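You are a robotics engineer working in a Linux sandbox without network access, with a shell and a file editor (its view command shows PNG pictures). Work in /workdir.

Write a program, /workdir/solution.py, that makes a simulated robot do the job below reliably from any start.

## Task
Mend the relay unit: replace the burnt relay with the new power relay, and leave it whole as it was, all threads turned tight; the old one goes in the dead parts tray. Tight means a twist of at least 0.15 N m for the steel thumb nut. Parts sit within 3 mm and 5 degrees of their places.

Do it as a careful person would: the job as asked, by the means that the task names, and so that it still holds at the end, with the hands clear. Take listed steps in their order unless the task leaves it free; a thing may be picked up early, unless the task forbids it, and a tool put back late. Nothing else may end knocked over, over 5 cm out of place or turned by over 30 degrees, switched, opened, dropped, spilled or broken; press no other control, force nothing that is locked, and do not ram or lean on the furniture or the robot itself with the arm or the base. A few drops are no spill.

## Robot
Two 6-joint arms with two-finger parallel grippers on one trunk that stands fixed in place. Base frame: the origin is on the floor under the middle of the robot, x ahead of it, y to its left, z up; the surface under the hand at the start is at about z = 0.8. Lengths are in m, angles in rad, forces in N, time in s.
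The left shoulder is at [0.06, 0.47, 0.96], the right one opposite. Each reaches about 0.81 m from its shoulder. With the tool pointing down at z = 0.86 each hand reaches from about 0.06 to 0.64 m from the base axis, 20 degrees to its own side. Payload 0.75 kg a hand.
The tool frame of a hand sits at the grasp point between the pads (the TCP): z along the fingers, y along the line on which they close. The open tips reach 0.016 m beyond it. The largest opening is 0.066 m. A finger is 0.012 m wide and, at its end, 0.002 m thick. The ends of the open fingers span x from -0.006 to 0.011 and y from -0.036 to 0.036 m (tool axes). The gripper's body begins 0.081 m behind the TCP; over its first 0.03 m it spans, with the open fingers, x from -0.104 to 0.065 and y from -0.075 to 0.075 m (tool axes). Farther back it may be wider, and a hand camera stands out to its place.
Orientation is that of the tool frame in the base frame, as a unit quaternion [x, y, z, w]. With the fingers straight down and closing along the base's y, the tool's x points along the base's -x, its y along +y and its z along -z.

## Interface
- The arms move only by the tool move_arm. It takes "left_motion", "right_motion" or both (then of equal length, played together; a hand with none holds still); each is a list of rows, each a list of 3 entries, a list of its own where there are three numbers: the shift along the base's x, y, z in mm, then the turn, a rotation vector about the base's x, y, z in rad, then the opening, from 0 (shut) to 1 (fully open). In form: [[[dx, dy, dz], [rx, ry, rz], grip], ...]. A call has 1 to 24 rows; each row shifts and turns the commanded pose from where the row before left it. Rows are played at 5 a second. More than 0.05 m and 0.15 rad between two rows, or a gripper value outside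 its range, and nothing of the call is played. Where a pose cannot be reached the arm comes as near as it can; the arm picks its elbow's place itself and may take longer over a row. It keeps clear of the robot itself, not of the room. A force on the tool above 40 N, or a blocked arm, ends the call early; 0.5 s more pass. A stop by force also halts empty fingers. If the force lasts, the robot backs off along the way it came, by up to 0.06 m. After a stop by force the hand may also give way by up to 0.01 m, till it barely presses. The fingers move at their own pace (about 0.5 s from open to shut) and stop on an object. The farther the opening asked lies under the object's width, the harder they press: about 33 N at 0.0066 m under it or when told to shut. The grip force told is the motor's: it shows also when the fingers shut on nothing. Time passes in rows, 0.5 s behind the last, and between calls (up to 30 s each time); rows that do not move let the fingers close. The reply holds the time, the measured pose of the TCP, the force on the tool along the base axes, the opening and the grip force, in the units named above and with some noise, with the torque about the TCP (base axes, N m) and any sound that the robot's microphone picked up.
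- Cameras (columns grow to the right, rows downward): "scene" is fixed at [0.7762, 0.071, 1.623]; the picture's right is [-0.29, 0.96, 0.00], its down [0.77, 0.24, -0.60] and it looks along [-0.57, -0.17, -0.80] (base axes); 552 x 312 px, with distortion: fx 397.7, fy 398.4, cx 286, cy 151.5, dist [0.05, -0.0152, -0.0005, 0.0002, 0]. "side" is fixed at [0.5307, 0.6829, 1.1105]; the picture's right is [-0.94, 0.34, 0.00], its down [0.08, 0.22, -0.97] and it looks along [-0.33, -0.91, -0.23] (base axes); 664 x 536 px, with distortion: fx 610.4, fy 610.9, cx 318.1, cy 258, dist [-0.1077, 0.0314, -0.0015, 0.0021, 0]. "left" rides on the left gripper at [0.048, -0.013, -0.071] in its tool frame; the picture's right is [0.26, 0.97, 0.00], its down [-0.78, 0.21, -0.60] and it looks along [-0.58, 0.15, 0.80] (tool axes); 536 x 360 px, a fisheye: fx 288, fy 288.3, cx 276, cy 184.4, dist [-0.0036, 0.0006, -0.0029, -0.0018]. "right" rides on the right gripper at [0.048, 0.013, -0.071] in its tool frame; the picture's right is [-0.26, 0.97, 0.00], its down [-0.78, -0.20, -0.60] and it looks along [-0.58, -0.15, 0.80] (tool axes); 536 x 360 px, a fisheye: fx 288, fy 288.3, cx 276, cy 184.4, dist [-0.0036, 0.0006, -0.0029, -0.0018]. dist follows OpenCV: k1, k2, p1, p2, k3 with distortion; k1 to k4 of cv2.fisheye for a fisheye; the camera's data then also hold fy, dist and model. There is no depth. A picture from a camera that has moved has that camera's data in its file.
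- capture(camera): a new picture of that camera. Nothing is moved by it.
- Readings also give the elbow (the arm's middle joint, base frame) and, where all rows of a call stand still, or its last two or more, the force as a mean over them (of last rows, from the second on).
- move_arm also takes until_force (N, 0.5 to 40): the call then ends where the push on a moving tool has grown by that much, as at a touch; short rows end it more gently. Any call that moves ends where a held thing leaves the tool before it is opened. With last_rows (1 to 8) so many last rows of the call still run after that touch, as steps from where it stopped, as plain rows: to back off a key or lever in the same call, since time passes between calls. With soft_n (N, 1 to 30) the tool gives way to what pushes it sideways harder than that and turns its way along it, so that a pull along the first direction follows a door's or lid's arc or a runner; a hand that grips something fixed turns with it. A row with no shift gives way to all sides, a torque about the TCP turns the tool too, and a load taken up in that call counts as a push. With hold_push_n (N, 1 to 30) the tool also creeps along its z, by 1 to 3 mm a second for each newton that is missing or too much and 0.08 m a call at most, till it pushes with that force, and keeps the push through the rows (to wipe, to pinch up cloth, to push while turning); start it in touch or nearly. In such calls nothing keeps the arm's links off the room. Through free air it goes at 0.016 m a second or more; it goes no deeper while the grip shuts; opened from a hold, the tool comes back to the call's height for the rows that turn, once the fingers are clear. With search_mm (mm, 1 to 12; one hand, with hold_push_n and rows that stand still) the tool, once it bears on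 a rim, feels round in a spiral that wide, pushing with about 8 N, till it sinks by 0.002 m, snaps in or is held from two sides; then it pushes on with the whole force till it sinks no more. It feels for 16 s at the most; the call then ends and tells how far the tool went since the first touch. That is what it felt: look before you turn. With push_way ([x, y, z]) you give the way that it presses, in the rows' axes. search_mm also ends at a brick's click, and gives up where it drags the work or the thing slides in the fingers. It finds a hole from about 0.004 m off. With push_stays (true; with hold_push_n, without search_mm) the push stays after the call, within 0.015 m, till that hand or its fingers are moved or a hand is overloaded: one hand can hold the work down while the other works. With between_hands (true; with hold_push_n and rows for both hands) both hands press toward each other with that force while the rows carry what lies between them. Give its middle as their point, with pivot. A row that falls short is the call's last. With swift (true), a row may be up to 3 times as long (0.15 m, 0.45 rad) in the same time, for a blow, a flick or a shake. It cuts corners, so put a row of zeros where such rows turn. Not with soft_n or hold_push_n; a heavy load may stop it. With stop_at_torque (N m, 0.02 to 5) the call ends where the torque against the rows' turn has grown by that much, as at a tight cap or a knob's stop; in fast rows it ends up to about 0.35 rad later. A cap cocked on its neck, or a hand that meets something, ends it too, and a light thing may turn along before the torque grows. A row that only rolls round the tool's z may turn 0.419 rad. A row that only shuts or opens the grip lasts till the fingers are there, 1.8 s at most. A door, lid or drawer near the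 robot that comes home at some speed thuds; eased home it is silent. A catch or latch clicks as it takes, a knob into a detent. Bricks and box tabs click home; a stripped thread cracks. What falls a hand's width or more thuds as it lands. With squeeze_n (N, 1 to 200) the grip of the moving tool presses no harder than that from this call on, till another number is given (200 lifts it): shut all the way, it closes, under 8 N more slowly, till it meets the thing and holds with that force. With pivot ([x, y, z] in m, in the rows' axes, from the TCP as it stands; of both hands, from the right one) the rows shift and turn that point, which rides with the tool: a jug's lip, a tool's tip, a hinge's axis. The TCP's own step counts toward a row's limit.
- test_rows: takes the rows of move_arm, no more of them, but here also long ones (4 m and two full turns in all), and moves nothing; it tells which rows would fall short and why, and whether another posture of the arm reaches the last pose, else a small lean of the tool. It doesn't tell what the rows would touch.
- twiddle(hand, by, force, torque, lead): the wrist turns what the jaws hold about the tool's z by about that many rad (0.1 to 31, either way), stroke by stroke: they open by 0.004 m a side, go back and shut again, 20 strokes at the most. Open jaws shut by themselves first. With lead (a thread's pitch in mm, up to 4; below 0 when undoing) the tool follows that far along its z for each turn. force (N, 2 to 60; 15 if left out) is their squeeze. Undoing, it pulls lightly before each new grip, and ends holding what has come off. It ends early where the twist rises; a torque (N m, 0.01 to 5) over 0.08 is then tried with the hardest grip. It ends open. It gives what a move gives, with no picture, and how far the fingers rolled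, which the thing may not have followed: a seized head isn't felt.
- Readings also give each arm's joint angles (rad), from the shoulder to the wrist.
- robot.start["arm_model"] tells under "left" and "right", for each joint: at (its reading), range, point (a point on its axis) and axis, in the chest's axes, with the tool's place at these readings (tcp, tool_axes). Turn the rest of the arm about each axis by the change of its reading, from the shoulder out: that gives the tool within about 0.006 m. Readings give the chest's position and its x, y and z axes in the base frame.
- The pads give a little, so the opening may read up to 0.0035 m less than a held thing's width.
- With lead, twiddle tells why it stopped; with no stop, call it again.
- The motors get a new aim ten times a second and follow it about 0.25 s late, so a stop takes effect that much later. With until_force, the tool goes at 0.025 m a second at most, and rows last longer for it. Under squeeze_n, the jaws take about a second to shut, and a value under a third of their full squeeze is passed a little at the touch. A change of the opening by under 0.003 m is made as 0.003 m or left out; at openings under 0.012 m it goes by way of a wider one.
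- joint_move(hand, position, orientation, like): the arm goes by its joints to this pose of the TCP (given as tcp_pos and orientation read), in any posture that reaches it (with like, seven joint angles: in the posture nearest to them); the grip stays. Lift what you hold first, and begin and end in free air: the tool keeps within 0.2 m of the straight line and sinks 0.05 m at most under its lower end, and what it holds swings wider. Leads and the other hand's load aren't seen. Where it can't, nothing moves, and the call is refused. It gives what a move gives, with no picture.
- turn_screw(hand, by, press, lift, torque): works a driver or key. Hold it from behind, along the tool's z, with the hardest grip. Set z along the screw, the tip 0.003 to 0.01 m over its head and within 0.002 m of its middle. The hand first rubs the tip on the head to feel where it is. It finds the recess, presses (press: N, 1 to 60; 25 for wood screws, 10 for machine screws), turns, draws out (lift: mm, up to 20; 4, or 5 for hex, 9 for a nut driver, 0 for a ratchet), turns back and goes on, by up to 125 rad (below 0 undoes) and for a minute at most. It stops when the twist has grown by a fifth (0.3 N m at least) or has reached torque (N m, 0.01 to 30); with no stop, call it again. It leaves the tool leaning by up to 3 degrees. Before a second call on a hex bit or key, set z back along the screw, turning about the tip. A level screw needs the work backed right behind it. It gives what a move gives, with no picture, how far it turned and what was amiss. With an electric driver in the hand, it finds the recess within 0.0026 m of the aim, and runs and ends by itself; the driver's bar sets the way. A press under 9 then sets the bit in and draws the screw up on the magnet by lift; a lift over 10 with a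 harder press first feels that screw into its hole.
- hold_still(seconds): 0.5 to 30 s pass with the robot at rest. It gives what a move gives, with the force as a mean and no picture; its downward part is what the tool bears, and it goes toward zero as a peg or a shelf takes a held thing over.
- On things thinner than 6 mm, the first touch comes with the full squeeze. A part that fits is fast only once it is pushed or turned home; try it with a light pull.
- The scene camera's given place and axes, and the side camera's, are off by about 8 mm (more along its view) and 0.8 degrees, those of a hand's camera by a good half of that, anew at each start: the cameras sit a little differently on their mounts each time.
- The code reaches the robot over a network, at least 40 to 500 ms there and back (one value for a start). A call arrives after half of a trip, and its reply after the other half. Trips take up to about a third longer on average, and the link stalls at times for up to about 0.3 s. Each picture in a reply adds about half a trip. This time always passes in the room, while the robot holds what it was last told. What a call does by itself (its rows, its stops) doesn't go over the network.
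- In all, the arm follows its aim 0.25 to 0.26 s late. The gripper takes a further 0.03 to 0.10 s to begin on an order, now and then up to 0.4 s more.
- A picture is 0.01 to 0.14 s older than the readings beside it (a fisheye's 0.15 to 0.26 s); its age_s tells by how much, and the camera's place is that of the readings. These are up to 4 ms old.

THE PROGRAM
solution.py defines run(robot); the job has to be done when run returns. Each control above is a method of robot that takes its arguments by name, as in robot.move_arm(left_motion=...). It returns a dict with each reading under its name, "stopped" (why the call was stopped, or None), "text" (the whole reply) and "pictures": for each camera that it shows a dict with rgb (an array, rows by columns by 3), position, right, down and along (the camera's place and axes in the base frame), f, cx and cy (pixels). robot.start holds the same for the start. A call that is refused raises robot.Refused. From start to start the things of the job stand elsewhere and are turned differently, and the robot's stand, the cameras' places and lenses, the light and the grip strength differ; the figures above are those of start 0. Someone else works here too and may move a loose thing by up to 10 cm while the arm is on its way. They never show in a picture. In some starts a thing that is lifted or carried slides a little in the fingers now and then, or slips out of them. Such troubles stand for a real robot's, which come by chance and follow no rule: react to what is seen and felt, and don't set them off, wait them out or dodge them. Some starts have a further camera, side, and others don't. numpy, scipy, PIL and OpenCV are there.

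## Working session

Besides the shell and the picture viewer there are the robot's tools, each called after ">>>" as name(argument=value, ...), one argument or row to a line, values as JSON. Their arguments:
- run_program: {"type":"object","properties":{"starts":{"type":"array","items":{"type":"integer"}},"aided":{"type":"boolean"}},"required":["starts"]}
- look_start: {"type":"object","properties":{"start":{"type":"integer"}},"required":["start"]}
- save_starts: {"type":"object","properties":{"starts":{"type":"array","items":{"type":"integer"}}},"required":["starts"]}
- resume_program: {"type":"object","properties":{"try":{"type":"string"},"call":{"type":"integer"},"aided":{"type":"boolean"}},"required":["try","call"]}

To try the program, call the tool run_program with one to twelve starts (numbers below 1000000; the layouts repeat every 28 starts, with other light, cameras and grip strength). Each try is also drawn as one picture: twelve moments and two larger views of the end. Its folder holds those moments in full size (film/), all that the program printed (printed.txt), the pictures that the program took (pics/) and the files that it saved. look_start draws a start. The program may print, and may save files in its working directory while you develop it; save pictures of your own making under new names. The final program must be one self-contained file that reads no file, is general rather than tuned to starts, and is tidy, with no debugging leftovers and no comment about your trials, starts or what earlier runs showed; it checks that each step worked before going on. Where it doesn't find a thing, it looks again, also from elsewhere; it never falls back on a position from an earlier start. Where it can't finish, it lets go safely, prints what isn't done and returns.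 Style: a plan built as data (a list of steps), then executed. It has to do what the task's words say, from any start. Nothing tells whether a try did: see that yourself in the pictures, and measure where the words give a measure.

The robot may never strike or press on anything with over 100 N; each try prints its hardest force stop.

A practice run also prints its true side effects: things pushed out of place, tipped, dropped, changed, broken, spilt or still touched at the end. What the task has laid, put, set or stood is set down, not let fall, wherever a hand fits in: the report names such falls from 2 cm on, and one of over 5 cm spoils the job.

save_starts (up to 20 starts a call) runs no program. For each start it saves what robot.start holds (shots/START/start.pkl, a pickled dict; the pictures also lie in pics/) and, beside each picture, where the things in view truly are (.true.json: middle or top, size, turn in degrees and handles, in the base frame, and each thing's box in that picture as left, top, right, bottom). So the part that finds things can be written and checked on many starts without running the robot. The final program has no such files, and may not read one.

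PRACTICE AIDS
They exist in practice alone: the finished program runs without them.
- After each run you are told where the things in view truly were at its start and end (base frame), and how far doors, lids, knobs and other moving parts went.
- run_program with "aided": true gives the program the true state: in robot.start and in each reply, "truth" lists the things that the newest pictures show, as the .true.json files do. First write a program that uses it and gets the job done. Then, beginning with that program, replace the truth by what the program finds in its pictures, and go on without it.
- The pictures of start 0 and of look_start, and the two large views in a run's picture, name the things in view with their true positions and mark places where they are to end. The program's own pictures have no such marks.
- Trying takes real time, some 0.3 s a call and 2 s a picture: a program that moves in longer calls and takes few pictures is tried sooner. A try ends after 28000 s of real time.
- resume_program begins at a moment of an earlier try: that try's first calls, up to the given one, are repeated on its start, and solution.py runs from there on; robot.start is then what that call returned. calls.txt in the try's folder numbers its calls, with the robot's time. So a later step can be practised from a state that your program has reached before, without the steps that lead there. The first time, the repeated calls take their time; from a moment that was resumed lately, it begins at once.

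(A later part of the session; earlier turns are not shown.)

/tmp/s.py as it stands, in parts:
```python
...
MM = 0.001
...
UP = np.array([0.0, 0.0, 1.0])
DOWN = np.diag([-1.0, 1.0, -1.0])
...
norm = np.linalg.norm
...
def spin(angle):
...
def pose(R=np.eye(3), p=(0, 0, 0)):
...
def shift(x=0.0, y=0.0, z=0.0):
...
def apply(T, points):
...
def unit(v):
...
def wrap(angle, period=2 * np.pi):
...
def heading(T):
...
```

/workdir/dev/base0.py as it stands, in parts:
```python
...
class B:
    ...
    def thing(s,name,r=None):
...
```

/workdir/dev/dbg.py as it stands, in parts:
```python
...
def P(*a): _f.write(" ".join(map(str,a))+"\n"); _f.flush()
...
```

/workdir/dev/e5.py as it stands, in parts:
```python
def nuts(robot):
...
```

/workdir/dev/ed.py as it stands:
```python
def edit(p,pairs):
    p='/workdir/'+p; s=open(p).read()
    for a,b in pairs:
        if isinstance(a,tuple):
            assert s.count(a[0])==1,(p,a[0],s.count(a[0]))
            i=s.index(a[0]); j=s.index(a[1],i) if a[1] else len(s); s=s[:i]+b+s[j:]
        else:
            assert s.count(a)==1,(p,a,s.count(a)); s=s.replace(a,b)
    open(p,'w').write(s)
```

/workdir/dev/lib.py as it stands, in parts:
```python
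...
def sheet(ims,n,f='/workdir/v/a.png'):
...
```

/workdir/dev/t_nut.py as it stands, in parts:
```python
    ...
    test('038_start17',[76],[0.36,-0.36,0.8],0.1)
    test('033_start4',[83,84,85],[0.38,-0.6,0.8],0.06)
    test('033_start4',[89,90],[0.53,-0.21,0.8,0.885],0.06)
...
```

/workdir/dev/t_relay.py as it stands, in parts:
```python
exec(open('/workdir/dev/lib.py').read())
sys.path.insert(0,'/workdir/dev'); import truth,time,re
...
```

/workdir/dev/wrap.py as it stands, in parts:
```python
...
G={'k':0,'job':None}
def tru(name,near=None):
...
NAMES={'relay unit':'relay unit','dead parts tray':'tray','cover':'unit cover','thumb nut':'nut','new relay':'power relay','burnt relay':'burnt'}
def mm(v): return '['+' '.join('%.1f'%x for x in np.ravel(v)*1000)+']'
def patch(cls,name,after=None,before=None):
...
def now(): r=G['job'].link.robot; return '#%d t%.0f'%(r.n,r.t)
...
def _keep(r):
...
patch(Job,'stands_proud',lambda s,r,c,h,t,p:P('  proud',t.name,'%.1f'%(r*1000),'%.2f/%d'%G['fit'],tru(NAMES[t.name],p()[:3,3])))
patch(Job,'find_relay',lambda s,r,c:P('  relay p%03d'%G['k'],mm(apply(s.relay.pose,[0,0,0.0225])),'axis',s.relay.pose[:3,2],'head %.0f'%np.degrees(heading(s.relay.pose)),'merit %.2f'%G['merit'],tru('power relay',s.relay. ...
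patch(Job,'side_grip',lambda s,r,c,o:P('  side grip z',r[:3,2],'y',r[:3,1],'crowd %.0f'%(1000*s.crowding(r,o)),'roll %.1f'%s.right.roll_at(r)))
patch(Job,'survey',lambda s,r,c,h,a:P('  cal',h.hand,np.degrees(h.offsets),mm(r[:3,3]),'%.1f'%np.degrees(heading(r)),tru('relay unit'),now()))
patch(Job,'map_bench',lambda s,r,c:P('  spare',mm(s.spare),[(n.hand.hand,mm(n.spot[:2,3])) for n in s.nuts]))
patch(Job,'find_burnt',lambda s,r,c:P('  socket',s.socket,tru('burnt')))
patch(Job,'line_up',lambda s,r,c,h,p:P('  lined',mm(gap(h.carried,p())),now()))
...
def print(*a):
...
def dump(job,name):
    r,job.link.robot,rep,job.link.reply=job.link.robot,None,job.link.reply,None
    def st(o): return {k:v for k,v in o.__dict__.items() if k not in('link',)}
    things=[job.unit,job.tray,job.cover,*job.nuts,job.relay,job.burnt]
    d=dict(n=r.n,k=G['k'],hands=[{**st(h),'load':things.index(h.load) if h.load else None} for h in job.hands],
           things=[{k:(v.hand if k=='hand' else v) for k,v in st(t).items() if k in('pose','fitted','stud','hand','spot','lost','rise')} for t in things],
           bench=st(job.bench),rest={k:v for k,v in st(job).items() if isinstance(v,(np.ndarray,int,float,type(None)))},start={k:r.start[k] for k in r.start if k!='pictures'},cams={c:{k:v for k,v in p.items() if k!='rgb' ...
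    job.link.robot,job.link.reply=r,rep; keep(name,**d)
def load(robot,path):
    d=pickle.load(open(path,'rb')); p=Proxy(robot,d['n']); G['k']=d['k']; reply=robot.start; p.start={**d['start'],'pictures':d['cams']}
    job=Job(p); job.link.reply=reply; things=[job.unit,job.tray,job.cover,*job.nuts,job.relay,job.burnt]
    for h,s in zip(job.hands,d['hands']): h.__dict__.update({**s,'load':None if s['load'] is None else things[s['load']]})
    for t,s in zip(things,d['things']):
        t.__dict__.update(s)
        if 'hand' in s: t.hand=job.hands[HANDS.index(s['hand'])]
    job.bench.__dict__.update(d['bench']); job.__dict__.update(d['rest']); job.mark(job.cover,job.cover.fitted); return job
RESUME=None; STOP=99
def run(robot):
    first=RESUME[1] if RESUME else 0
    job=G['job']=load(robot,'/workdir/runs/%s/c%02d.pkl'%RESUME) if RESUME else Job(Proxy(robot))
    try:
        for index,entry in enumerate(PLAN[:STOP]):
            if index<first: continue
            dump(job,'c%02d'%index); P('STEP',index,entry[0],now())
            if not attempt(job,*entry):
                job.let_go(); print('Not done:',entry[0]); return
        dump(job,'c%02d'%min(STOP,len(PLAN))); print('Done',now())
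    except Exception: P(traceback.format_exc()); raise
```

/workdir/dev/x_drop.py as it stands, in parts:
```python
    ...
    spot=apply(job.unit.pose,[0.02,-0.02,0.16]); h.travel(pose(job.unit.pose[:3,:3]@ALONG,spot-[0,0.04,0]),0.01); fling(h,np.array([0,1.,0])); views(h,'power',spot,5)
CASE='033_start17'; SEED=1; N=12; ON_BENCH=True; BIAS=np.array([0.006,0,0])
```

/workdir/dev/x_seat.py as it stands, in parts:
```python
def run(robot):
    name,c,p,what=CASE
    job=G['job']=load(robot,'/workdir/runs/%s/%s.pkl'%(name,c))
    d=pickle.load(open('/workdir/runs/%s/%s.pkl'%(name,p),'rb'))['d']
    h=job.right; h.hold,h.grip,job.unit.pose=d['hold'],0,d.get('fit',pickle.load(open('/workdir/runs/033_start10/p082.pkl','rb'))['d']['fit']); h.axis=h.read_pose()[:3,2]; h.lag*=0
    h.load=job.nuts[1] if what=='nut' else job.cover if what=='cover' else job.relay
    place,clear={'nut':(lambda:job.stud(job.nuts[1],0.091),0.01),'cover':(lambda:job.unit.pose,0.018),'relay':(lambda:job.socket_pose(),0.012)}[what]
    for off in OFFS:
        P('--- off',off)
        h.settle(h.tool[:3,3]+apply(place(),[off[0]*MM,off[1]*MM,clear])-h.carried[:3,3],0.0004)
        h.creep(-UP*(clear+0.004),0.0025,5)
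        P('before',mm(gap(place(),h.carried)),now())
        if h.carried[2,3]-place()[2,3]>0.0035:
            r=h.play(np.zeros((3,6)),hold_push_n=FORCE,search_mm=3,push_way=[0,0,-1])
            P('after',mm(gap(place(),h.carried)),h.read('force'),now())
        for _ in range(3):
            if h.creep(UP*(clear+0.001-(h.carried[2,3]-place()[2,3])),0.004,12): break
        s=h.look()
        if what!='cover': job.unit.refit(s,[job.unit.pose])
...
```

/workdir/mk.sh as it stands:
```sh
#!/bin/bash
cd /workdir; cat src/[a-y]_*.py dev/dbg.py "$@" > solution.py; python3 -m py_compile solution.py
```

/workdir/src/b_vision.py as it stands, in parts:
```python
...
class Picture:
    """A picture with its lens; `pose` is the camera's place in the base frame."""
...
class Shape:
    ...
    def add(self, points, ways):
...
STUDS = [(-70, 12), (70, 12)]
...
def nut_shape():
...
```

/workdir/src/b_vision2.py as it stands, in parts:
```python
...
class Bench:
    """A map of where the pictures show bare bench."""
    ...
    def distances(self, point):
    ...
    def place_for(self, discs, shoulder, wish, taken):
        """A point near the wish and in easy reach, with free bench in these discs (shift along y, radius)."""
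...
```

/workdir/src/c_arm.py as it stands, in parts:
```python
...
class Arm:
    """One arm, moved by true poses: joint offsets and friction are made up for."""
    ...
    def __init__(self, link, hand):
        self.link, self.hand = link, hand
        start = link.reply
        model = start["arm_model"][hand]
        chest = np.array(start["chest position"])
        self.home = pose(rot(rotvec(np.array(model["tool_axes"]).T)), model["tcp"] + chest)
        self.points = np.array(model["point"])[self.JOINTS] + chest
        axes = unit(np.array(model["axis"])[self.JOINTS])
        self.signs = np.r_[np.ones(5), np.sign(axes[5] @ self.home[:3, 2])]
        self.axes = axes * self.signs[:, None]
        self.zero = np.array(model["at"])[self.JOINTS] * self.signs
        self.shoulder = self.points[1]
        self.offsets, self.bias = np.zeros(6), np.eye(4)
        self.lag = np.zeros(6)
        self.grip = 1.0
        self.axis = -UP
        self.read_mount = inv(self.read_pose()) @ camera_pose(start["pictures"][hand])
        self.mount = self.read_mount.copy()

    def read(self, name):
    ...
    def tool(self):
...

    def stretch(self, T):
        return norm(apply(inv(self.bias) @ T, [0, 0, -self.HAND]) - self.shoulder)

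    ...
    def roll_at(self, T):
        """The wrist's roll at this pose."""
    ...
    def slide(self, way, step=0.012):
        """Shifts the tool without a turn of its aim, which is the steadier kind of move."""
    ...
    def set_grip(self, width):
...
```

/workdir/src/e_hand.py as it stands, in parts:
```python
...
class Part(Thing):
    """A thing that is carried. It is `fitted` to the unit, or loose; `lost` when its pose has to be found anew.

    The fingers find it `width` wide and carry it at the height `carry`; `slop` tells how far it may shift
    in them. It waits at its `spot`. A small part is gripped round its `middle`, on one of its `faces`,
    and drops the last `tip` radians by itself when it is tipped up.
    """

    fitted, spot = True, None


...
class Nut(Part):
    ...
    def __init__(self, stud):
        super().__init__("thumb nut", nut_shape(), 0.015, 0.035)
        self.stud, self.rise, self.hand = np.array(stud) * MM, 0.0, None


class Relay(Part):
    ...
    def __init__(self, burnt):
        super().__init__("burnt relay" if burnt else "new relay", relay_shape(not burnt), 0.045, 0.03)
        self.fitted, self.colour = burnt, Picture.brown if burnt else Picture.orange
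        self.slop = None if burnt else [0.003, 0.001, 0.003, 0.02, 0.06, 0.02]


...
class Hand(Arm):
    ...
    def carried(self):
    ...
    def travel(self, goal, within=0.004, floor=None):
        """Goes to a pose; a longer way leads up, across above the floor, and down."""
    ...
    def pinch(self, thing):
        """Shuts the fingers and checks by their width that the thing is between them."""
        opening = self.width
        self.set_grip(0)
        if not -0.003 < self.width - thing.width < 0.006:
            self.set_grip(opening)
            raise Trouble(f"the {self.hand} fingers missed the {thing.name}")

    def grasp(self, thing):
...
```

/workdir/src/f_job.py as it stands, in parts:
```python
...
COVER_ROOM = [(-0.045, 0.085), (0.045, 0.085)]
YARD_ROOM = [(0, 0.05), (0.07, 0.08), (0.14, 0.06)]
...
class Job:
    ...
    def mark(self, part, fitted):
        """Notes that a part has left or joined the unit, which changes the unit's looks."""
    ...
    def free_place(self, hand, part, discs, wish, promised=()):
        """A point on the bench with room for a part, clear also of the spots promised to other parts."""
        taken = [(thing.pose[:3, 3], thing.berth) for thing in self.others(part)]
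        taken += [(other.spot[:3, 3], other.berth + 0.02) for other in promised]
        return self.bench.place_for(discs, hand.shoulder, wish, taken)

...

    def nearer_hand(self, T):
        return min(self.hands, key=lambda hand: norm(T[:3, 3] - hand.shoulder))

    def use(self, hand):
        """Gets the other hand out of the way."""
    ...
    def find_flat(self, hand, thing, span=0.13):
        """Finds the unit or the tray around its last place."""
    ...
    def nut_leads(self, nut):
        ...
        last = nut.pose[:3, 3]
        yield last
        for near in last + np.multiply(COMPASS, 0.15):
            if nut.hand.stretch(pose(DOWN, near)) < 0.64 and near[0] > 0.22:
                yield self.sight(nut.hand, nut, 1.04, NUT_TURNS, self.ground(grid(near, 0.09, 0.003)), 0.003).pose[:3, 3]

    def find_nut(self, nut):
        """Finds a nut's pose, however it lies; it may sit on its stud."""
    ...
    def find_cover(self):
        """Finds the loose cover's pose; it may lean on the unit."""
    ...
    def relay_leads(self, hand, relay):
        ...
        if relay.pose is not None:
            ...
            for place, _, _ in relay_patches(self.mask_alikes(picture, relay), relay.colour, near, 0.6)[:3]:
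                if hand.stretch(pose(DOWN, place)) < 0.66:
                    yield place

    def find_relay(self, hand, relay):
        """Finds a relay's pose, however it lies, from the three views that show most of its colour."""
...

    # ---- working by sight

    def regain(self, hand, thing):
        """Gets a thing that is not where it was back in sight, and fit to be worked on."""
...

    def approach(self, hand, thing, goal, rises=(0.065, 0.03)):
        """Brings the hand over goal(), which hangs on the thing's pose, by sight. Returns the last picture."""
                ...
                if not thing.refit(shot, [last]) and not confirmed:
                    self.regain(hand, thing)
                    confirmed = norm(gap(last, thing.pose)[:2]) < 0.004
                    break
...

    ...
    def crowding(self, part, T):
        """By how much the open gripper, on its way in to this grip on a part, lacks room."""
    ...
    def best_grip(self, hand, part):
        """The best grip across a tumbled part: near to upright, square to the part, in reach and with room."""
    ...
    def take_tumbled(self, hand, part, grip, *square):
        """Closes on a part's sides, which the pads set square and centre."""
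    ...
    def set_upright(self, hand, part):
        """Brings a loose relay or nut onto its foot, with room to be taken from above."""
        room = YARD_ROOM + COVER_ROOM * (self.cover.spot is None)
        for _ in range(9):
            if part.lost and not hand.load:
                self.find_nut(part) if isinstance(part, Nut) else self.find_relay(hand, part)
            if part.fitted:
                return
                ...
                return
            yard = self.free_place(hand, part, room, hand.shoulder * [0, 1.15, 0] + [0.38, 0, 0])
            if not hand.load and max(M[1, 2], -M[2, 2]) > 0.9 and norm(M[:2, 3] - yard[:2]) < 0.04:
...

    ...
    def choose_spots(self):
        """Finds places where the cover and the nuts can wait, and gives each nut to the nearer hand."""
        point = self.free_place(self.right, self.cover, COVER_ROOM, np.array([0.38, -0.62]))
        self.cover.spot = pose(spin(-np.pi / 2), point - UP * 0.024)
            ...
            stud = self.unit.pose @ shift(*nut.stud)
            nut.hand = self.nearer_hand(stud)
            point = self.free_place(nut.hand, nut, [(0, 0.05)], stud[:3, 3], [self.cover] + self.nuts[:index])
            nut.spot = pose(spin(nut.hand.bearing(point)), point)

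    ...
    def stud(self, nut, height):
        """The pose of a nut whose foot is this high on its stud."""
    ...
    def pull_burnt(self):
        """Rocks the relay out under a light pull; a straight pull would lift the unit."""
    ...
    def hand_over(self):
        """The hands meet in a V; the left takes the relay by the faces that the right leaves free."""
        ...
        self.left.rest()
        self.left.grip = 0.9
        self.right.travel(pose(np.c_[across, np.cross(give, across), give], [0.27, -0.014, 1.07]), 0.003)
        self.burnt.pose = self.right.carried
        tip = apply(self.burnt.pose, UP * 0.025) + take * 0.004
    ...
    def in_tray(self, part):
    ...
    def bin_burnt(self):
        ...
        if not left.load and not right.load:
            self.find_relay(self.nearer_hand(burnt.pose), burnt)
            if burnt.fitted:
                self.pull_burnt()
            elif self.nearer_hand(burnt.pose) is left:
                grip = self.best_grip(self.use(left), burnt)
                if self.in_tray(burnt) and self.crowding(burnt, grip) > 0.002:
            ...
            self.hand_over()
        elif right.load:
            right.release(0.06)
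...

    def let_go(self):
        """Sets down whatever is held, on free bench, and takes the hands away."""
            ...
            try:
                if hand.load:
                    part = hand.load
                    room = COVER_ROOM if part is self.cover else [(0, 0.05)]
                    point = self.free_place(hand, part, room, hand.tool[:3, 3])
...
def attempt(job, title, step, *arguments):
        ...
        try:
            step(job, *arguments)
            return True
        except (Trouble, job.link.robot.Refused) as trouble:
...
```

```bash
cd /workdir; python3 - <<'E'
exec(open('dev/ed.py').read())
edit('src/e_hand.py',[('''            self.set_grip(opening)
''','''            self.set_grip(opening)
            self.slide(-0.03 * self.tool[:3, 2])
''')])
edit('src/f_job.py',[
('''            self.find_relay(self.nearer_hand(burnt.pose), burnt)
            if burnt.fitted:
                self.pull_burnt()
            elif self.nearer_hand(burnt.pose) is left:
''','''            self.find_relay(min(self.hands, key=lambda hand: hand.distance(burnt.pose)), burnt)
            if burnt.fitted:
                self.pull_burnt()
            elif left.distance(burnt.pose) < 0.62:
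'''),
('''    def nearer_hand(self, T):
        return min(self.hands, key=lambda hand: norm(T[:3, 3] - hand.shoulder))

''',''),
('nut.hand = self.nearer_hand(stud)','nut.hand = min(self.hands, key=lambda hand: hand.distance(stud))'),
('nut.hand.stretch(pose(DOWN, near)) < 0.64','nut.hand.distance(shift(*near)) < 0.64'),
('hand.stretch(pose(DOWN, place)) < 0.66','hand.distance(shift(*place)) < 0.66'),
('''    def let_go(self):''','''    def loosen(self):
        """Opens fingers that a mishap has left shut on something they do not carry."""
        for hand in self.hands:
            if not hand.load and hand.grip == 0:
                hand.set_grip(hand.width + 0.014)

    def let_go(self):'''),
('''            try:
                if hand.load:
''','''            try:
                self.loosen()
                if hand.load:
'''),
('''        try:
            step(job, *arguments)''','''        try:
            job.loosen()
            step(job, *arguments)'''),
])
edit('src/c_arm.py',[('''    def stretch(self, T):
''','''    def distance(self, T):
        """How far a pose is from the shoulder, seen from above."""
        return norm(T[:2, 3] - self.shoulder[:2])

    def stretch(self, T):
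        """How far the wrist is from the shoulder at this pose."""
''')])
edit('dev/wrap.py',[
(("patch(Job,'find_relay'","patch(Job,'survey'"),'''patch(Job,'find_relay',lambda s,r,c,h,t:P('  relay p%03d'%G['k'],t.name,t.fitted,mm(apply(t.pose,[0,0,0.0225])),'axis',t.pose[:3,2],'head %.0f'%np.degrees(heading(t.pose)),'merit %.2f'%G['merit'],tru(NAMES[t.name],t.pose[:3,3]),now()))
def _sight(s,r,c,h,t,height,turns,ground,*a):
    P('   sight p%03d'%G['k'],t.name,'%.2f/%d'%(r.score,r.count),mm(apply(r.pose,[0,0,0.0075 if 'nut' in t.name else 0.064])),'tilt %.0f'%np.degrees(np.arccos(r.pose[2,2])),'head %.0f'%np.degrees(heading(r.pose)),tru(NAMES[t.name],r.pose[:3,3]),now())
    shot=G['shot']; shot.fit=r.pose; shot.shape=(t.shape.points,t.shape.ways,t.shape.solids); shot.ground=ground; shot.last=t.pose; _keep(shot)
patch(Job,'sight',_sight)
def _lf(s,r,c,h,t,*a):
    r.truths=getattr(s.link.robot,'seen',[]); r.unit=s.unit.pose; _keep(r)
patch(Job,'look_for',_lf)
patch(Job,'best_grip',lambda s,r,c,h,t:P('  best grip z',r[:3,2],'y',r[:3,1],'crowd %.0f'%(1000*s.crowding(t,r)),'roll %.1f'%h.roll_at(r)))
patch(Job,'free_place',lambda s,r,c,h,t,*a:P('  place',t.name,h.hand,mm(r[:2])))
patch(Job,'tip_up',None,lambda s,*a:P('  tip up'))
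patch(Arm,'feel_in',lambda s,r,c,f:P('   feel_in went',mm(s.tool[:3,3]-c),now()),lambda s,f:s.tool[:3,3])
'''),
(("patch(Job,'map_bench'","patch(Job,'find_burnt'"),''),
("'lost','rise')","'lost','rise')"),
("job.mark(job.cover,job.cover.fitted); return job",'''job.mark(job.cover,job.cover.fitted)
    if 'spare' in d['rest']: job.cover.spot=pose(spin(-np.pi/2),job.spare-UP*0.024); job.unit.fitted=job.tray.fitted=False; job.old=1
    return job'''),
('''    try:
        for index,entry in''','''    first+=getattr(job,'old',0); G['rng']=np.random.default_rng(int(abs(robot.start['right_tcp_pos'][0])*1e4)+SEED)
    try:
        for index,entry in'''),
("            dump(job,'c%02d'%index);","            G['drop']=G['rng'].uniform(*DROPS[index]) if index in DROPS else None\n            dump(job,'c%02d'%index);"),
("RESUME=None; STOP=99",'''RESUME=None; STOP=99; DROPS={}; SEED=0
_play=Arm.play
def _dropping(s,steps,**o):
    if s.load and G.get('drop') is not None and not o and not (s.load.fitted and s.load.name!='cover'):
        for i,st in enumerate(steps):
            G['drop']-=norm(st[:3])
            if G['drop']<0:
                G['drop']=None; w=s.width
                if i: _play(s,steps[:i])
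                s.grip=(w+0.008)/0.066; _play(s,list(steps[i:i+1])+[np.zeros(6)]*3); s.grip=0.0
                P('INJECTED DROP',s.load.name,mm(s.carried[:3,3]),now()); return _play(s,np.zeros((4,6)))
    return _play(s,steps,**o)
Arm.play=_dropping'''),
])
E
cat > dev/t_place.py <<'E'
exec(open('dev/lib.py').read())
ims=[]
for r in ('033_start0','033_start10','033_start4','033_start17'):
    d=pickle.load(open('runs/%s/c02.pkl'%r,'rb')); T=[t['pose'] for t in d['things']]
    b=Bench(); b.votes=d['bench']['votes'].copy(); b.votes[b.distances(T[5][:3,3])<0.09]=-1
    im=np.zeros(b.votes.shape+(3,),np.uint8); im[b.votes>0]=(0,60,155); im[b.votes<0]=(155,40,0)
    R,L=d['hands'][0]['shoulder'],d['hands'][1]['shoulder']; taken=[(T[0][:3,3],0.15),(T[1][:3,3],0.1)]
    def put(discs,sh,wish,taken,col):
        p=b.place_for(discs,sh,np.array(wish),taken); print(r,p[:2],end=' ')
        for y,rad in discs: im[np.abs(b.distances(p+[0,y,0])-rad)<0.003]=col
        return p
    y=put(YARD_ROOM+COVER_ROOM,R,[0.38,-0.54],taken,(255,255,0)); rel=[(y+[0,0.14,0],0.03)]
    c=put(COVER_ROOM,R,[0.38,-0.62],taken+rel,(0,255,0)); nuts=[]
    for st in STUDS:
        p=apply(T[0],[st[0]*MM,st[1]*MM,0]); nuts.append((put([(0,0.05)],R if p[1]<0 else L,p,taken+rel+[(c,0.13)]+[(n[0],0.055) for n in nuts],(255,255,255)),0.035))
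    put(YARD_ROOM,R,[0.38,-0.54],taken+nuts+[(c,0.11)],(255,0,255)); put(YARD_ROOM,R,[0.38,-0.54],taken+nuts+rel+[(c,0.11)],(0,255,255)); put(YARD_ROOM,L,[0.38,0.54],taken,(0,255,255)); print()
    ims.append(cv2.resize(im[::-1,::-1],None,fx=2,fy=2,interpolation=cv2.INTER_NEAREST))
sheet(ims,2)
E
python3 dev/t_place.py
```

```text
033_start0 [ 0.38 -0.67] 033_start0 [ 0.38 -0.72] 033_start0 [ 0.51 -0.5 ] 033_start0 [ 0.56 -0.39] 033_start0 [ 0.33 -0.59] Traceback (most recent call last):
  File "/workdir/dev/t_place.py", line 16, in <module>
    put(YARD_ROOM,R,[0.38,-0.54],taken+nuts+[(c,0.11)],(255,0,255)); put(YARD_ROOM,R,[0.38,-0.54],taken+nuts+rel+[(c,0.11)],(0,255,255)); put(YARD_ROOM,L,[0.38,0.54],taken,(0,255,255)); print()
                                                                     ~~~^^^^^^^^^^^^^^^^^^^^^^^^^^^^^^^^^^^^^^^^^^^^^^^^^^^^^^^^^^^^^^^^
  File "/workdir/dev/t_place.py", line 9, in put
    p=b.place_for(discs,sh,np.array(wish),taken); print(r,p[:2],end=' ')
  File "/workdir/src/b_vision2.py", line 143, in place_for
    raise Trouble("no free place shows on the bench")
Trouble: no free place shows on the bench
```

View /workdir/v/a.png

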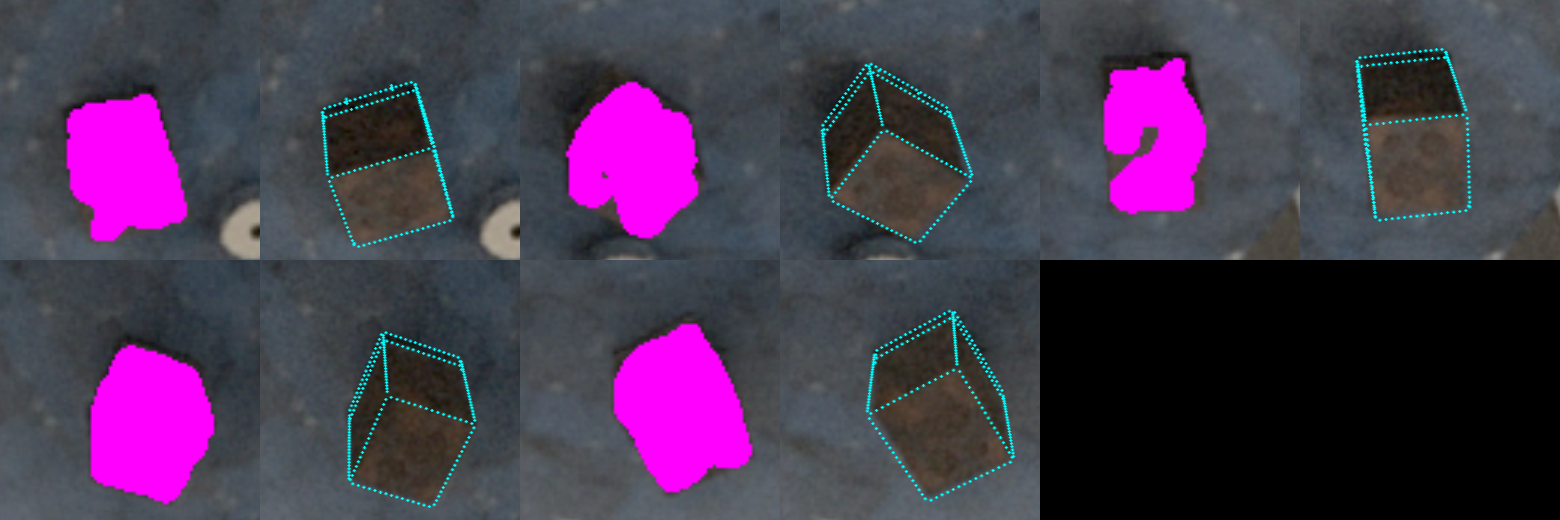

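```bash
cd /workdir; python3 - <<'E'
s=open('dev/t_place.py').read()
s=s.replace("p=b.place_for(discs,sh,np.array(wish),taken); print(r,p[:2],end=' ')","""try: p=b.place_for(discs,sh,np.array(wish),taken); print(p[:2],end=' ')
        except Trouble: print('NONE',end=' '); return""")
open('dev/t_place.py','w').write(s)
E
python3 dev/t_place.py
```

```text
[ 0.38 -0.67] [ 0.38 -0.72] [ 0.51 -0.5 ] [ 0.56 -0.39] [ 0.33 -0.59] NONE [0.38 0.54] 
[ 0.38 -0.54] [ 0.38 -0.62] [0.5  0.36] [ 0.52 -0.35] [ 0.54 -0.58] [ 0.54 -0.58] [0.38 0.54] 
[ 0.43 -0.65] [ 0.43 -0.69] [ 0.57 -0.45] [ 0.56 -0.56] [ 0.37 -0.57] NONE [0.44 0.54] 
[ 0.38 -0.54] [ 0.38 -0.62] [0.51 0.42] [ 0.35 -0.26] [ 0.52 -0.52] [ 0.52 -0.52] [0.38 0.54] 
```

View /workdir/v/a.png

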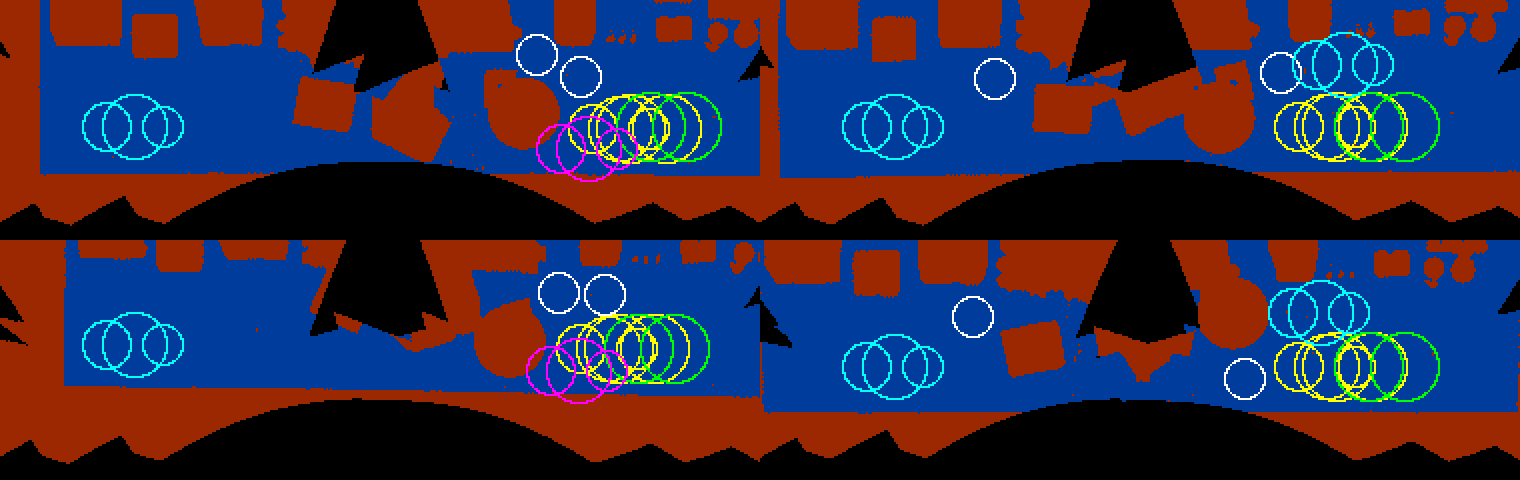

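```bash
cd /workdir; python3 - <<'E'
exec(open('dev/ed.py').read())
edit('src/e_hand.py',[
('''    The fingers find it `width` wide and carry it at the height `carry`; `slop` tells how far it may shift
    in them. It waits at its `spot`. A small part is gripped round its `middle`, on one of its `faces`,
    and drops the last `tip` radians by itself when it is tipped up.
    """

    fitted, spot = True, None
''','''    The fingers find it `width` wide, or up to `wider` more, and carry it at the height `carry`; `slop` tells
    how far it may shift in them. It waits at its `spot`. A small part is gripped round its `middle`, on one
    of its `faces`, and drops the last `tip` radians by itself when it is tipped up.
    """

    fitted, spot, wider = True, None, 0.006
'''),
('''        self.fitted, self.colour = burnt, Picture.brown if burnt else Picture.orange
        self.slop = None if burnt else [0.003, 0.001, 0.003, 0.02, 0.06, 0.02]
''','''        if burnt:
            self.colour, self.slop, self.wider = Picture.brown, None, 0.03
        else:
            self.colour, self.slop, self.fitted = Picture.orange, [0.003, 0.001, 0.003, 0.02, 0.06, 0.02], False
'''),
('self.width - thing.width < 0.006','self.width - thing.width < thing.wider'),
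('nut_shape(), 0.015, 0.035','nut_shape(), 0.015, 0.025'),
])
edit('src/f_job.py',[
('''        room = YARD_ROOM + COVER_ROOM * (self.cover.spot is None)
''',''),
('self.free_place(hand, part, room, hand.shoulder * [0, 1.15, 0] + [0.38, 0, 0])','self.free_place(hand, part, YARD_ROOM, hand.shoulder + [0.34, 0, 0])'),
('COVER_ROOM, np.array([0.38, -0.62]))','COVER_ROOM, self.right.shoulder + [0.34, -0.35, 0])'),
('''            point = self.free_place(nut.hand, nut, [(0, 0.05)], stud[:3, 3], [self.cover] + self.nuts[:index])''',
'''            wish = stud[:3, 3] + [0.1, 0, 0]
            point = self.free_place(nut.hand, nut, [(0, 0.05)], wish, [self.cover] + self.nuts[:index])'''),
('other.berth + 0.02','other.berth + 0.03'),
('''        self.left.grip = 0.9
        self.right.travel(pose(np.c_[across, np.cross(give, across), give], [0.27, -0.014, 1.07]), 0.003)
''','''        self.left.grip, ahead = 1.0, (self.unit.pose[0, 3] + self.tray.pose[0, 3]) / 2
        self.right.travel(pose(np.c_[across, np.cross(give, across), give], [ahead, -0.014, 1.0]), 0.003)
'''),
(('            elif left.distance(burnt.pose) < 0.62:','        elif right.load:'),'''            else:
                hand = self.use(left if left.distance(burnt.pose) < 0.62 else right)
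                grip = self.best_grip(hand, burnt)
                if self.in_tray(burnt) and self.crowding(burnt, grip) > 0.002:
                    return
                self.take_tumbled(hand, burnt, grip)
        if not left.load:
            self.hand_over()
'''),
('''            if part.lost and not hand.load:
                self.find_nut(part) if isinstance(part, Nut) else self.find_relay(hand, part)
''','''            if part.lost and not hand.load:
                self.find(hand, part)
'''),
('''    # ---- working by sight
''','''    def find(self, hand, thing):
        if isinstance(thing, Nut):
            self.find_nut(thing)
        elif isinstance(thing, Relay):
            self.find_relay(hand, thing)
        elif thing is self.cover:
            self.find_cover()
        else:
            self.find_flat(hand, thing)

    # ---- working by sight
'''),
(('    def regain(self','    def approach('),''),
('''                    self.regain(hand, thing)
''','''                    thing.lost = isinstance(thing, Part)
                    (self.set_upright if isinstance(thing, (Nut, Relay)) else self.find)(hand, thing)
'''),
])
edit('dev/t_place.py',[('YARD_ROOM+COVER_ROOM,R,[0.38,-0.54]','YARD_ROOM,R,[0.4,-0.47]'),('[0.38,-0.62]','[0.4,-0.82]'),('else L,p,','else L,p+[0.1,0,0],'),('(c,0.13)','(c,0.14)'),('),0.035))','),0.025))'),
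('put(YARD_ROOM,R,[0.38,-0.54],taken+nuts+[(c,0.11)],(255,0,255)); put(YARD_ROOM,R,[0.38,-0.54],taken+nuts+rel+[(c,0.11)],(0,255,255))','put(YARD_ROOM,R,[0.4,-0.47],taken+nuts+[(c,0.11)],(255,0,255)); put(YARD_ROOM,R,[0.4,-0.47],taken+nuts[:1]+rel,(0,255,255))')])
E
python3 dev/t_place.py; ./mk.sh dev/wrap.py
```

```text
[ 0.38 -0.67] [ 0.4  -0.79] [ 0.56 -0.39] [ 0.49 -0.51] [ 0.34 -0.64] [ 0.49 -0.67] [0.38 0.54] 
[ 0.4  -0.51] [ 0.4  -0.79] [0.5  0.36] [ 0.53 -0.35] [ 0.4  -0.51] [ 0.49 -0.59] [0.38 0.54] 
[ 0.42 -0.65] [ 0.42 -0.78] [ 0.57 -0.45] [ 0.56 -0.58] [ 0.4  -0.61] [ 0.48 -0.75] [0.44 0.54] 
[ 0.38 -0.49] [ 0.4  -0.79] [0.51 0.42] [ 0.35 -0.25] [ 0.39 -0.5 ] [ 0.48 -0.55] [0.38 0.54] 
```

View /workdir/v/a.png

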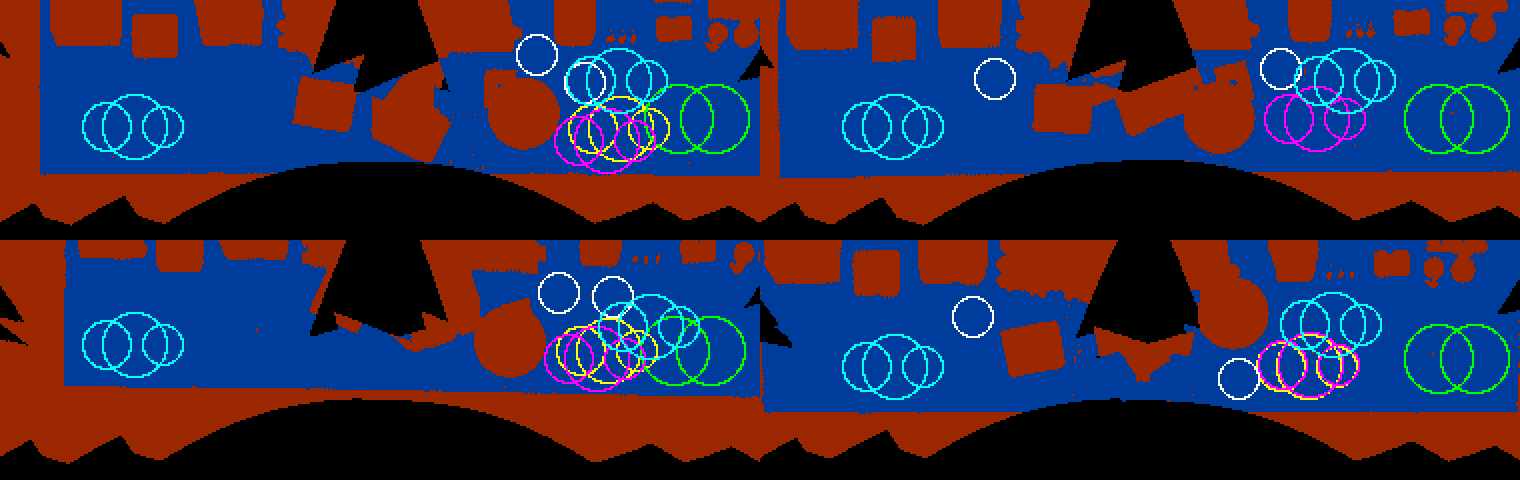

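>>> run_program(
  starts=[3,7,11,25],
  aided=true,
)

```text
start 3: the program crashed; ended at 0 s after 0 calls; force stops 0; side effects: none; picture: runs/039_start3/film.png
truly, at the start (base frame, m): relay unit middle [0.342, -0.055, 0.849], turned -109.0 degrees; unit cover middle [0.342, -0.055, 0.864], turned -109.0 degrees; power relay middle [0.433, -0.269, 0.833], turned -98.0 degrees; steel thumb nut middle [0.376, 0.007, 0.892], turned -109.0 degrees; steel thumb nut middle [0.33, -0.125, 0.892], turned -109.0 degrees; dead parts tray top [0.408, 0.168, 0.804], turned -118.0 degrees; dead parts tray middle [0.408, 0.168, 0.812], turned -118.0 degrees; relay holder middle [0.431, -0.269, 0.814], turned -98.0 degrees; jumper board middle [0.567, 0.067, 0.811], turned -73.0 degrees; edge connector adapter middle [0.55, 0.002, 0.804], turned -95.0 degrees; tin signal modulator middle [0.578, -0.143, 0.813], turned -98.0 degrees; 20-pin memory chip marked 006 middle [0.554, -0.049, 0.805], turned -102.0 degrees; red wire middle [0.581, -0.167, 0.803]; 20-pin memory chip marked 005 middle [0.564, -0.05, 0.805], turned -112.0 degrees; orange wire middle [0.589, -0.166, 0.805]; blue wire middle [0.59, -0.181, 0.804]
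truly, at the end (base frame, m): relay unit middle [0.342, -0.055, 0.849], turned -109.0 degrees; unit cover middle [0.342, -0.055, 0.864], turned -109.0 degrees; power relay middle [0.433, -0.269, 0.833], turned -98.0 degrees; steel thumb nut middle [0.376, 0.007, 0.892], turned -109.0 degrees; steel thumb nut middle [0.33, -0.125, 0.892], turned -109.0 degrees; dead parts tray top [0.408, 0.168, 0.804], turned -118.0 degrees; dead parts tray middle [0.408, 0.168, 0.812], turned -118.0 degrees; relay holder middle [0.431, -0.269, 0.814], turned -98.0 degrees; jumper board middle [0.567, 0.067, 0.811], turned -73.0 degrees; edge connector adapter middle [0.55, 0.002, 0.804], turned -95.0 degrees; tin signal modulator middle [0.578, -0.143, 0.813], turned -98.0 degrees; 20-pin memory chip marked 006 middle [0.554, -0.049, 0.805], turned -102.0 degrees; red wire middle [0.581, -0.167, 0.803]; 20-pin memory chip marked 005 middle [0.564, -0.05, 0.805], turned -112.0 degrees; orange wire middle [0.589, -0.166, 0.805]; blue wire middle [0.59, -0.181, 0.804]
Traceback (most recent call last):
  File "solution.py", line 2126, in run
    dump(job,'c%02d'%index); P('STEP',index,entry[0],now())
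    ~~~~^^^^^^^^^^^^^^^^^^^
  File "solution.py", line 2092, in dump
    things=[{k:(v.hand if k=='hand' else v) for k,v in st(t).items() if k in('pose','fitted','stud','hand','spot','lost','rise')} for t in things],
                ^^^^^^
AttributeError: 'NoneType' object has no attribute 'hand'

start 7: the program crashed; ended at 0 s after 0 calls; force stops 0; side effects: none; picture: runs/039_start7/film.png
truly, at the start (base frame, m): relay unit middle [0.349, -0.061, 0.849], turned -48.0 degrees; unit cover middle [0.349, -0.061, 0.864], turned -48.0 degrees; power relay middle [0.38, -0.2, 0.822], turned -100.0 degrees; steel thumb nut middle [0.311, -0.001, 0.892], turned -48.0 degrees; steel thumb nut middle [0.405, -0.106, 0.892], turned -48.0 degrees; dead parts tray top [0.414, 0.18, 0.804], turned -94.0 degrees; dead parts tray middle [0.414, 0.18, 0.812], turned -94.0 degrees; relay holder middle [0.411, -0.247, 0.814], turned -108.0 degrees; cell contact slider middle [0.55, -0.409, 0.839], slid to 0.0 (shut 0.0, open 0.007); jumper board middle [0.567, 0.067, 0.811], turned -73.0 degrees; edge connector adapter middle [0.55, 0.002, 0.804], turned -95.0 degrees; tin signal modulator middle [0.578, -0.143, 0.813], turned -98.0 degrees; red wire middle [0.581, -0.167, 0.803]; blue wire middle [0.59, -0.181, 0.804]; orange wire middle [0.589, -0.166, 0.805]; black wire middle [0.602, -0.184, 0.808]
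truly, at the end (base frame, m): relay unit middle [0.349, -0.061, 0.849], turned -48.0 degrees; unit cover middle [0.349, -0.061, 0.864], turned -48.0 degrees; power relay middle [0.38, -0.2, 0.822], turned -100.0 degrees; steel thumb nut middle [0.311, -0.001, 0.892], turned -48.0 degrees; steel thumb nut middle [0.405, -0.106, 0.892], turned -48.0 degrees; dead parts tray top [0.414, 0.18, 0.804], turned -94.0 degrees; dead parts tray middle [0.414, 0.18, 0.812], turned -94.0 degrees; relay holder middle [0.411, -0.247, 0.814], turned -108.0 degrees; cell contact slider middle [0.55, -0.409, 0.839], slid to 0.0 (shut 0.0, open 0.007); jumper board middle [0.567, 0.067, 0.811], turned -73.0 degrees; edge connector adapter middle [0.55, 0.002, 0.804], turned -95.0 degrees; tin signal modulator middle [0.578, -0.143, 0.813], turned -98.0 degrees; red wire middle [0.581, -0.167, 0.803]; blue wire middle [0.59, -0.181, 0.804]; orange wire middle [0.589, -0.166, 0.805]; black wire middle [0.602, -0.184, 0.808]
truly, parts that move: cell contact slider slides from 0 (shut) to 7 (open) mm: 0 at the start, 0 to 0 on the way, 0 at the end
Traceback (most recent call last):
  File "solution.py", line 2126, in run
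    dump(job,'c%02d'%index); P('STEP',index,entry[0],now())
    ~~~~^^^^^^^^^^^^^^^^^^^
  File "solution.py", line 2092, in dump
    things=[{k:(v.hand if k=='hand' else v) for k,v in st(t).items() if k in('pose','fitted','stud','hand','spot','lost','rise')} for t in things],
                ^^^^^^
AttributeError: 'NoneType' object has no attribute 'hand'

start 11: the program crashed; ended at 0 s after 0 calls; force stops 0; side effects: none; picture: runs/039_start11/film.png
truly, at the start (base frame, m): relay unit middle [0.395, -0.003, 0.849], turned -89.0 degrees; unit cover middle [0.395, -0.003, 0.864], turned -89.0 degrees; power relay middle [0.459, -0.193, 0.819], turned 75.0 degrees; steel thumb nut middle [0.405, 0.068, 0.892], turned -89.0 degrees; steel thumb nut middle [0.408, -0.072, 0.892], turned -89.0 degrees; dead parts tray top [0.428, 0.239, 0.804], turned 39.0 degrees; dead parts tray middle [0.428, 0.239, 0.812], turned 39.0 degrees; relay holder middle [0.508, -0.156, 0.814], turned -90.0 degrees; jumper board middle [0.617, 0.167, 0.811], turned -73.0 degrees; edge connector adapter middle [0.6, 0.102, 0.804], turned -95.0 degrees; 20-pin memory chip marked 006 middle [0.604, 0.051, 0.805], turned -102.0 degrees; tin signal modulator middle [0.628, -0.043, 0.813], turned -98.0 degrees; 20-pin memory chip marked 005 middle [0.614, 0.05, 0.805], turned -112.0 degrees; red wire middle [0.631, -0.067, 0.803]; clear relay middle [0.648, 0.092, 0.812], turned -83.0 degrees; orange wire middle [0.639, -0.066, 0.805]
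truly, at the end (base frame, m): relay unit middle [0.395, -0.003, 0.849], turned -89.0 degrees; unit cover middle [0.395, -0.003, 0.864], turned -89.0 degrees; power relay middle [0.459, -0.193, 0.819], turned 75.0 degrees; steel thumb nut middle [0.405, 0.068, 0.892], turned -89.0 degrees; steel thumb nut middle [0.408, -0.072, 0.892], turned -89.0 degrees; dead parts tray top [0.428, 0.239, 0.804], turned 39.0 degrees; dead parts tray middle [0.428, 0.239, 0.812], turned 39.0 degrees; relay holder middle [0.508, -0.156, 0.814], turned -90.0 degrees; jumper board middle [0.617, 0.167, 0.811], turned -73.0 degrees; edge connector adapter middle [0.6, 0.102, 0.804], turned -95.0 degrees; 20-pin memory chip marked 006 middle [0.604, 0.051, 0.805], turned -102.0 degrees; tin signal modulator middle [0.628, -0.043, 0.813], turned -98.0 degrees; 20-pin memory chip marked 005 middle [0.614, 0.05, 0.805], turned -112.0 degrees; red wire middle [0.631, -0.067, 0.803]; clear relay middle [0.648, 0.092, 0.812], turned -83.0 degrees; orange wire middle [0.639, -0.066, 0.805]
Traceback (most recent call last):
  File "solution.py", line 2126, in run
    dump(job,'c%02d'%index); P('STEP',index,entry[0],now())
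    ~~~~^^^^^^^^^^^^^^^^^^^
  File "solution.py", line 2092, in dump
    things=[{k:(v.hand if k=='hand' else v) for k,v in st(t).items() if k in('pose','fitted','stud','hand','spot','lost','rise')} for t in things],
                ^^^^^^
AttributeError: 'NoneType' object has no attribute 'hand'

start 25: the program crashed; ended at 0 s after 0 calls; force stops 0; side effects: none; picture: runs/039_start25/film.png
truly, at the start (base frame, m): relay unit middle [0.463, -0.056, 0.849], turned -61.0 degrees; unit cover middle [0.463, -0.056, 0.864], turned -61.0 degrees; power relay middle [0.526, -0.293, 0.822], turned 52.0 degrees; steel thumb nut middle [0.439, 0.011, 0.892], turned -61.0 degrees; steel thumb nut middle [0.507, -0.112, 0.892], turned -61.0 degrees; dead parts tray top [0.54, 0.215, 0.804], turned -97.0 degrees; dead parts tray middle [0.54, 0.215, 0.812], turned -97.0 degrees; relay holder middle [0.538, -0.253, 0.814], turned -63.0 degrees; jumper board middle [0.667, 0.067, 0.811], turned -73.0 degrees; edge connector adapter middle [0.65, 0.001, 0.804], turned -95.0 degrees; 20-pin memory chip marked 006 middle [0.654, -0.05, 0.805], turned -102.0 degrees; 20-pin memory chip marked 005 middle [0.664, -0.051, 0.805], turned -112.0 degrees
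truly, at the end (base frame, m): relay unit middle [0.463, -0.056, 0.849], turned -61.0 degrees; unit cover middle [0.463, -0.056, 0.864], turned -61.0 degrees; power relay middle [0.526, -0.293, 0.822], turned 52.0 degrees; steel thumb nut middle [0.439, 0.011, 0.892], turned -61.0 degrees; steel thumb nut middle [0.507, -0.112, 0.892], turned -61.0 degrees; dead parts tray top [0.54, 0.215, 0.804], turned -97.0 degrees; dead parts tray middle [0.54, 0.215, 0.812], turned -97.0 degrees; relay holder middle [0.538, -0.253, 0.814], turned -63.0 degrees; jumper board middle [0.667, 0.067, 0.811], turned -73.0 degrees; edge connector adapter middle [0.65, 0.001, 0.804], turned -95.0 degrees; 20-pin memory chip marked 006 middle [0.654, -0.05, 0.805], turned -102.0 degrees; 20-pin memory chip marked 005 middle [0.664, -0.051, 0.805], turned -112.0 degrees
Traceback (most recent call last):
  File "solution.py", line 2126, in run
    dump(job,'c%02d'%index); P('STEP',index,entry[0],now())
    ~~~~^^^^^^^^^^^^^^^^^^^
  File "solution.py", line 2092, in dump
    things=[{k:(v.hand if k=='hand' else v) for k,v in st(t).items() if k in('pose','fitted','stud','hand','spot','lost','rise')} for t in things],
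                ^^^^^^
AttributeError: 'NoneType' object has no attribute 'hand'
```

```bash
cd /workdir; python3 - <<'E'
exec(open('dev/ed.py').read())
edit('dev/wrap.py',[("(v.hand if k=='hand' else v)","(v.hand if k=='hand' and v else v)"),("if 'hand' in s: t.hand","if s.get('hand'): t.hand")])
E
cat > dev/lint.py <<'E'
import ast,glob,builtins,symtable,re,collections,numpy as np
src=''.join(open(f).read() for f in sorted(glob.glob('/workdir/src/[a-y]_*.py'))); tree=ast.parse(src)
top=symtable.symtable(src,'s','exec'); defined={s.get_name() for s in top.get_symbols() if s.is_assigned() or s.is_imported() or s.is_namespace()}
used=set()
def walk(t):
    for s in t.get_symbols():
        if s.is_global() and s.is_referenced():
            used.add(s.get_name())
            if s.get_name() not in defined and not hasattr(builtins,s.get_name()): print('undefined',s.get_name(),'in',t.get_name())
        if t.get_type()=='function' and s.is_local() and not s.is_referenced() and s.get_name() not in('_','self') and not s.get_name().startswith('.'):
            def free(c): return any(x.get_name()==s.get_name() for x in c.get_symbols())
            if not any(free(c) for c in t.get_children()): print('unused local',s.get_name(),'in',t.get_name())
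    for c in t.get_children(): walk(c)
walk(top); print('unused globals',defined-used-{'run'})
stores,loads=set(),set()
for n in ast.walk(tree):
    if isinstance(n,ast.Attribute):
        root=n.value
        while isinstance(root,ast.Attribute): root=root.value
        if not(isinstance(root,ast.Name) and root.id in('np','cv2','Rotation')): (stores if isinstance(n.ctx,ast.Store) else loads).add(n.attr)
    if isinstance(n,ast.ClassDef):
        for b in n.body:
            if isinstance(b,ast.FunctionDef): stores.add(b.name)
            if isinstance(b,ast.Assign): stores|={x.id for t in b.targets for x in ast.walk(t) if isinstance(x,ast.Name)}
print('unknown attrs',sorted(loads-stores-set(dir(np.zeros(1)))-set(dir([]))-set(dir({}))-set(dir('')))); print('unused attrs',sorted(stores-loads-{'__init__'}))
print('long lines',[i+1 for i,l in enumerate(src.split('\n')) if len(l)>120],'total',src.count('\n'))
E
python3 dev/lint.py; ./mk.sh dev/wrap.py
```

```text
unused local where in colours
unused local points in room
unused local least in blobs
unused local count in blobs
unused local labels in blobs
unused local merit in spot_tumbled
unused local sag in follow
unused local offsets in misses
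unused local new_mount in misses
unused local place in misses
unused local opening in gripper_hull
unused local odd in mark
unused local part in others
unused local hand in sight
unused local height in sight
unused local turn in sight
unused local last in find_cover
unused local shot in find_burnt
unused globals set()
unknown attrs ['Refused', 'as_matrix', 'as_rotvec', 'capture', 'fun', 'normal', 'start', 'undistortPoints', 'uniform', 'x']
unused attrs []
long lines [642, 1318, 1454] total 1980
```

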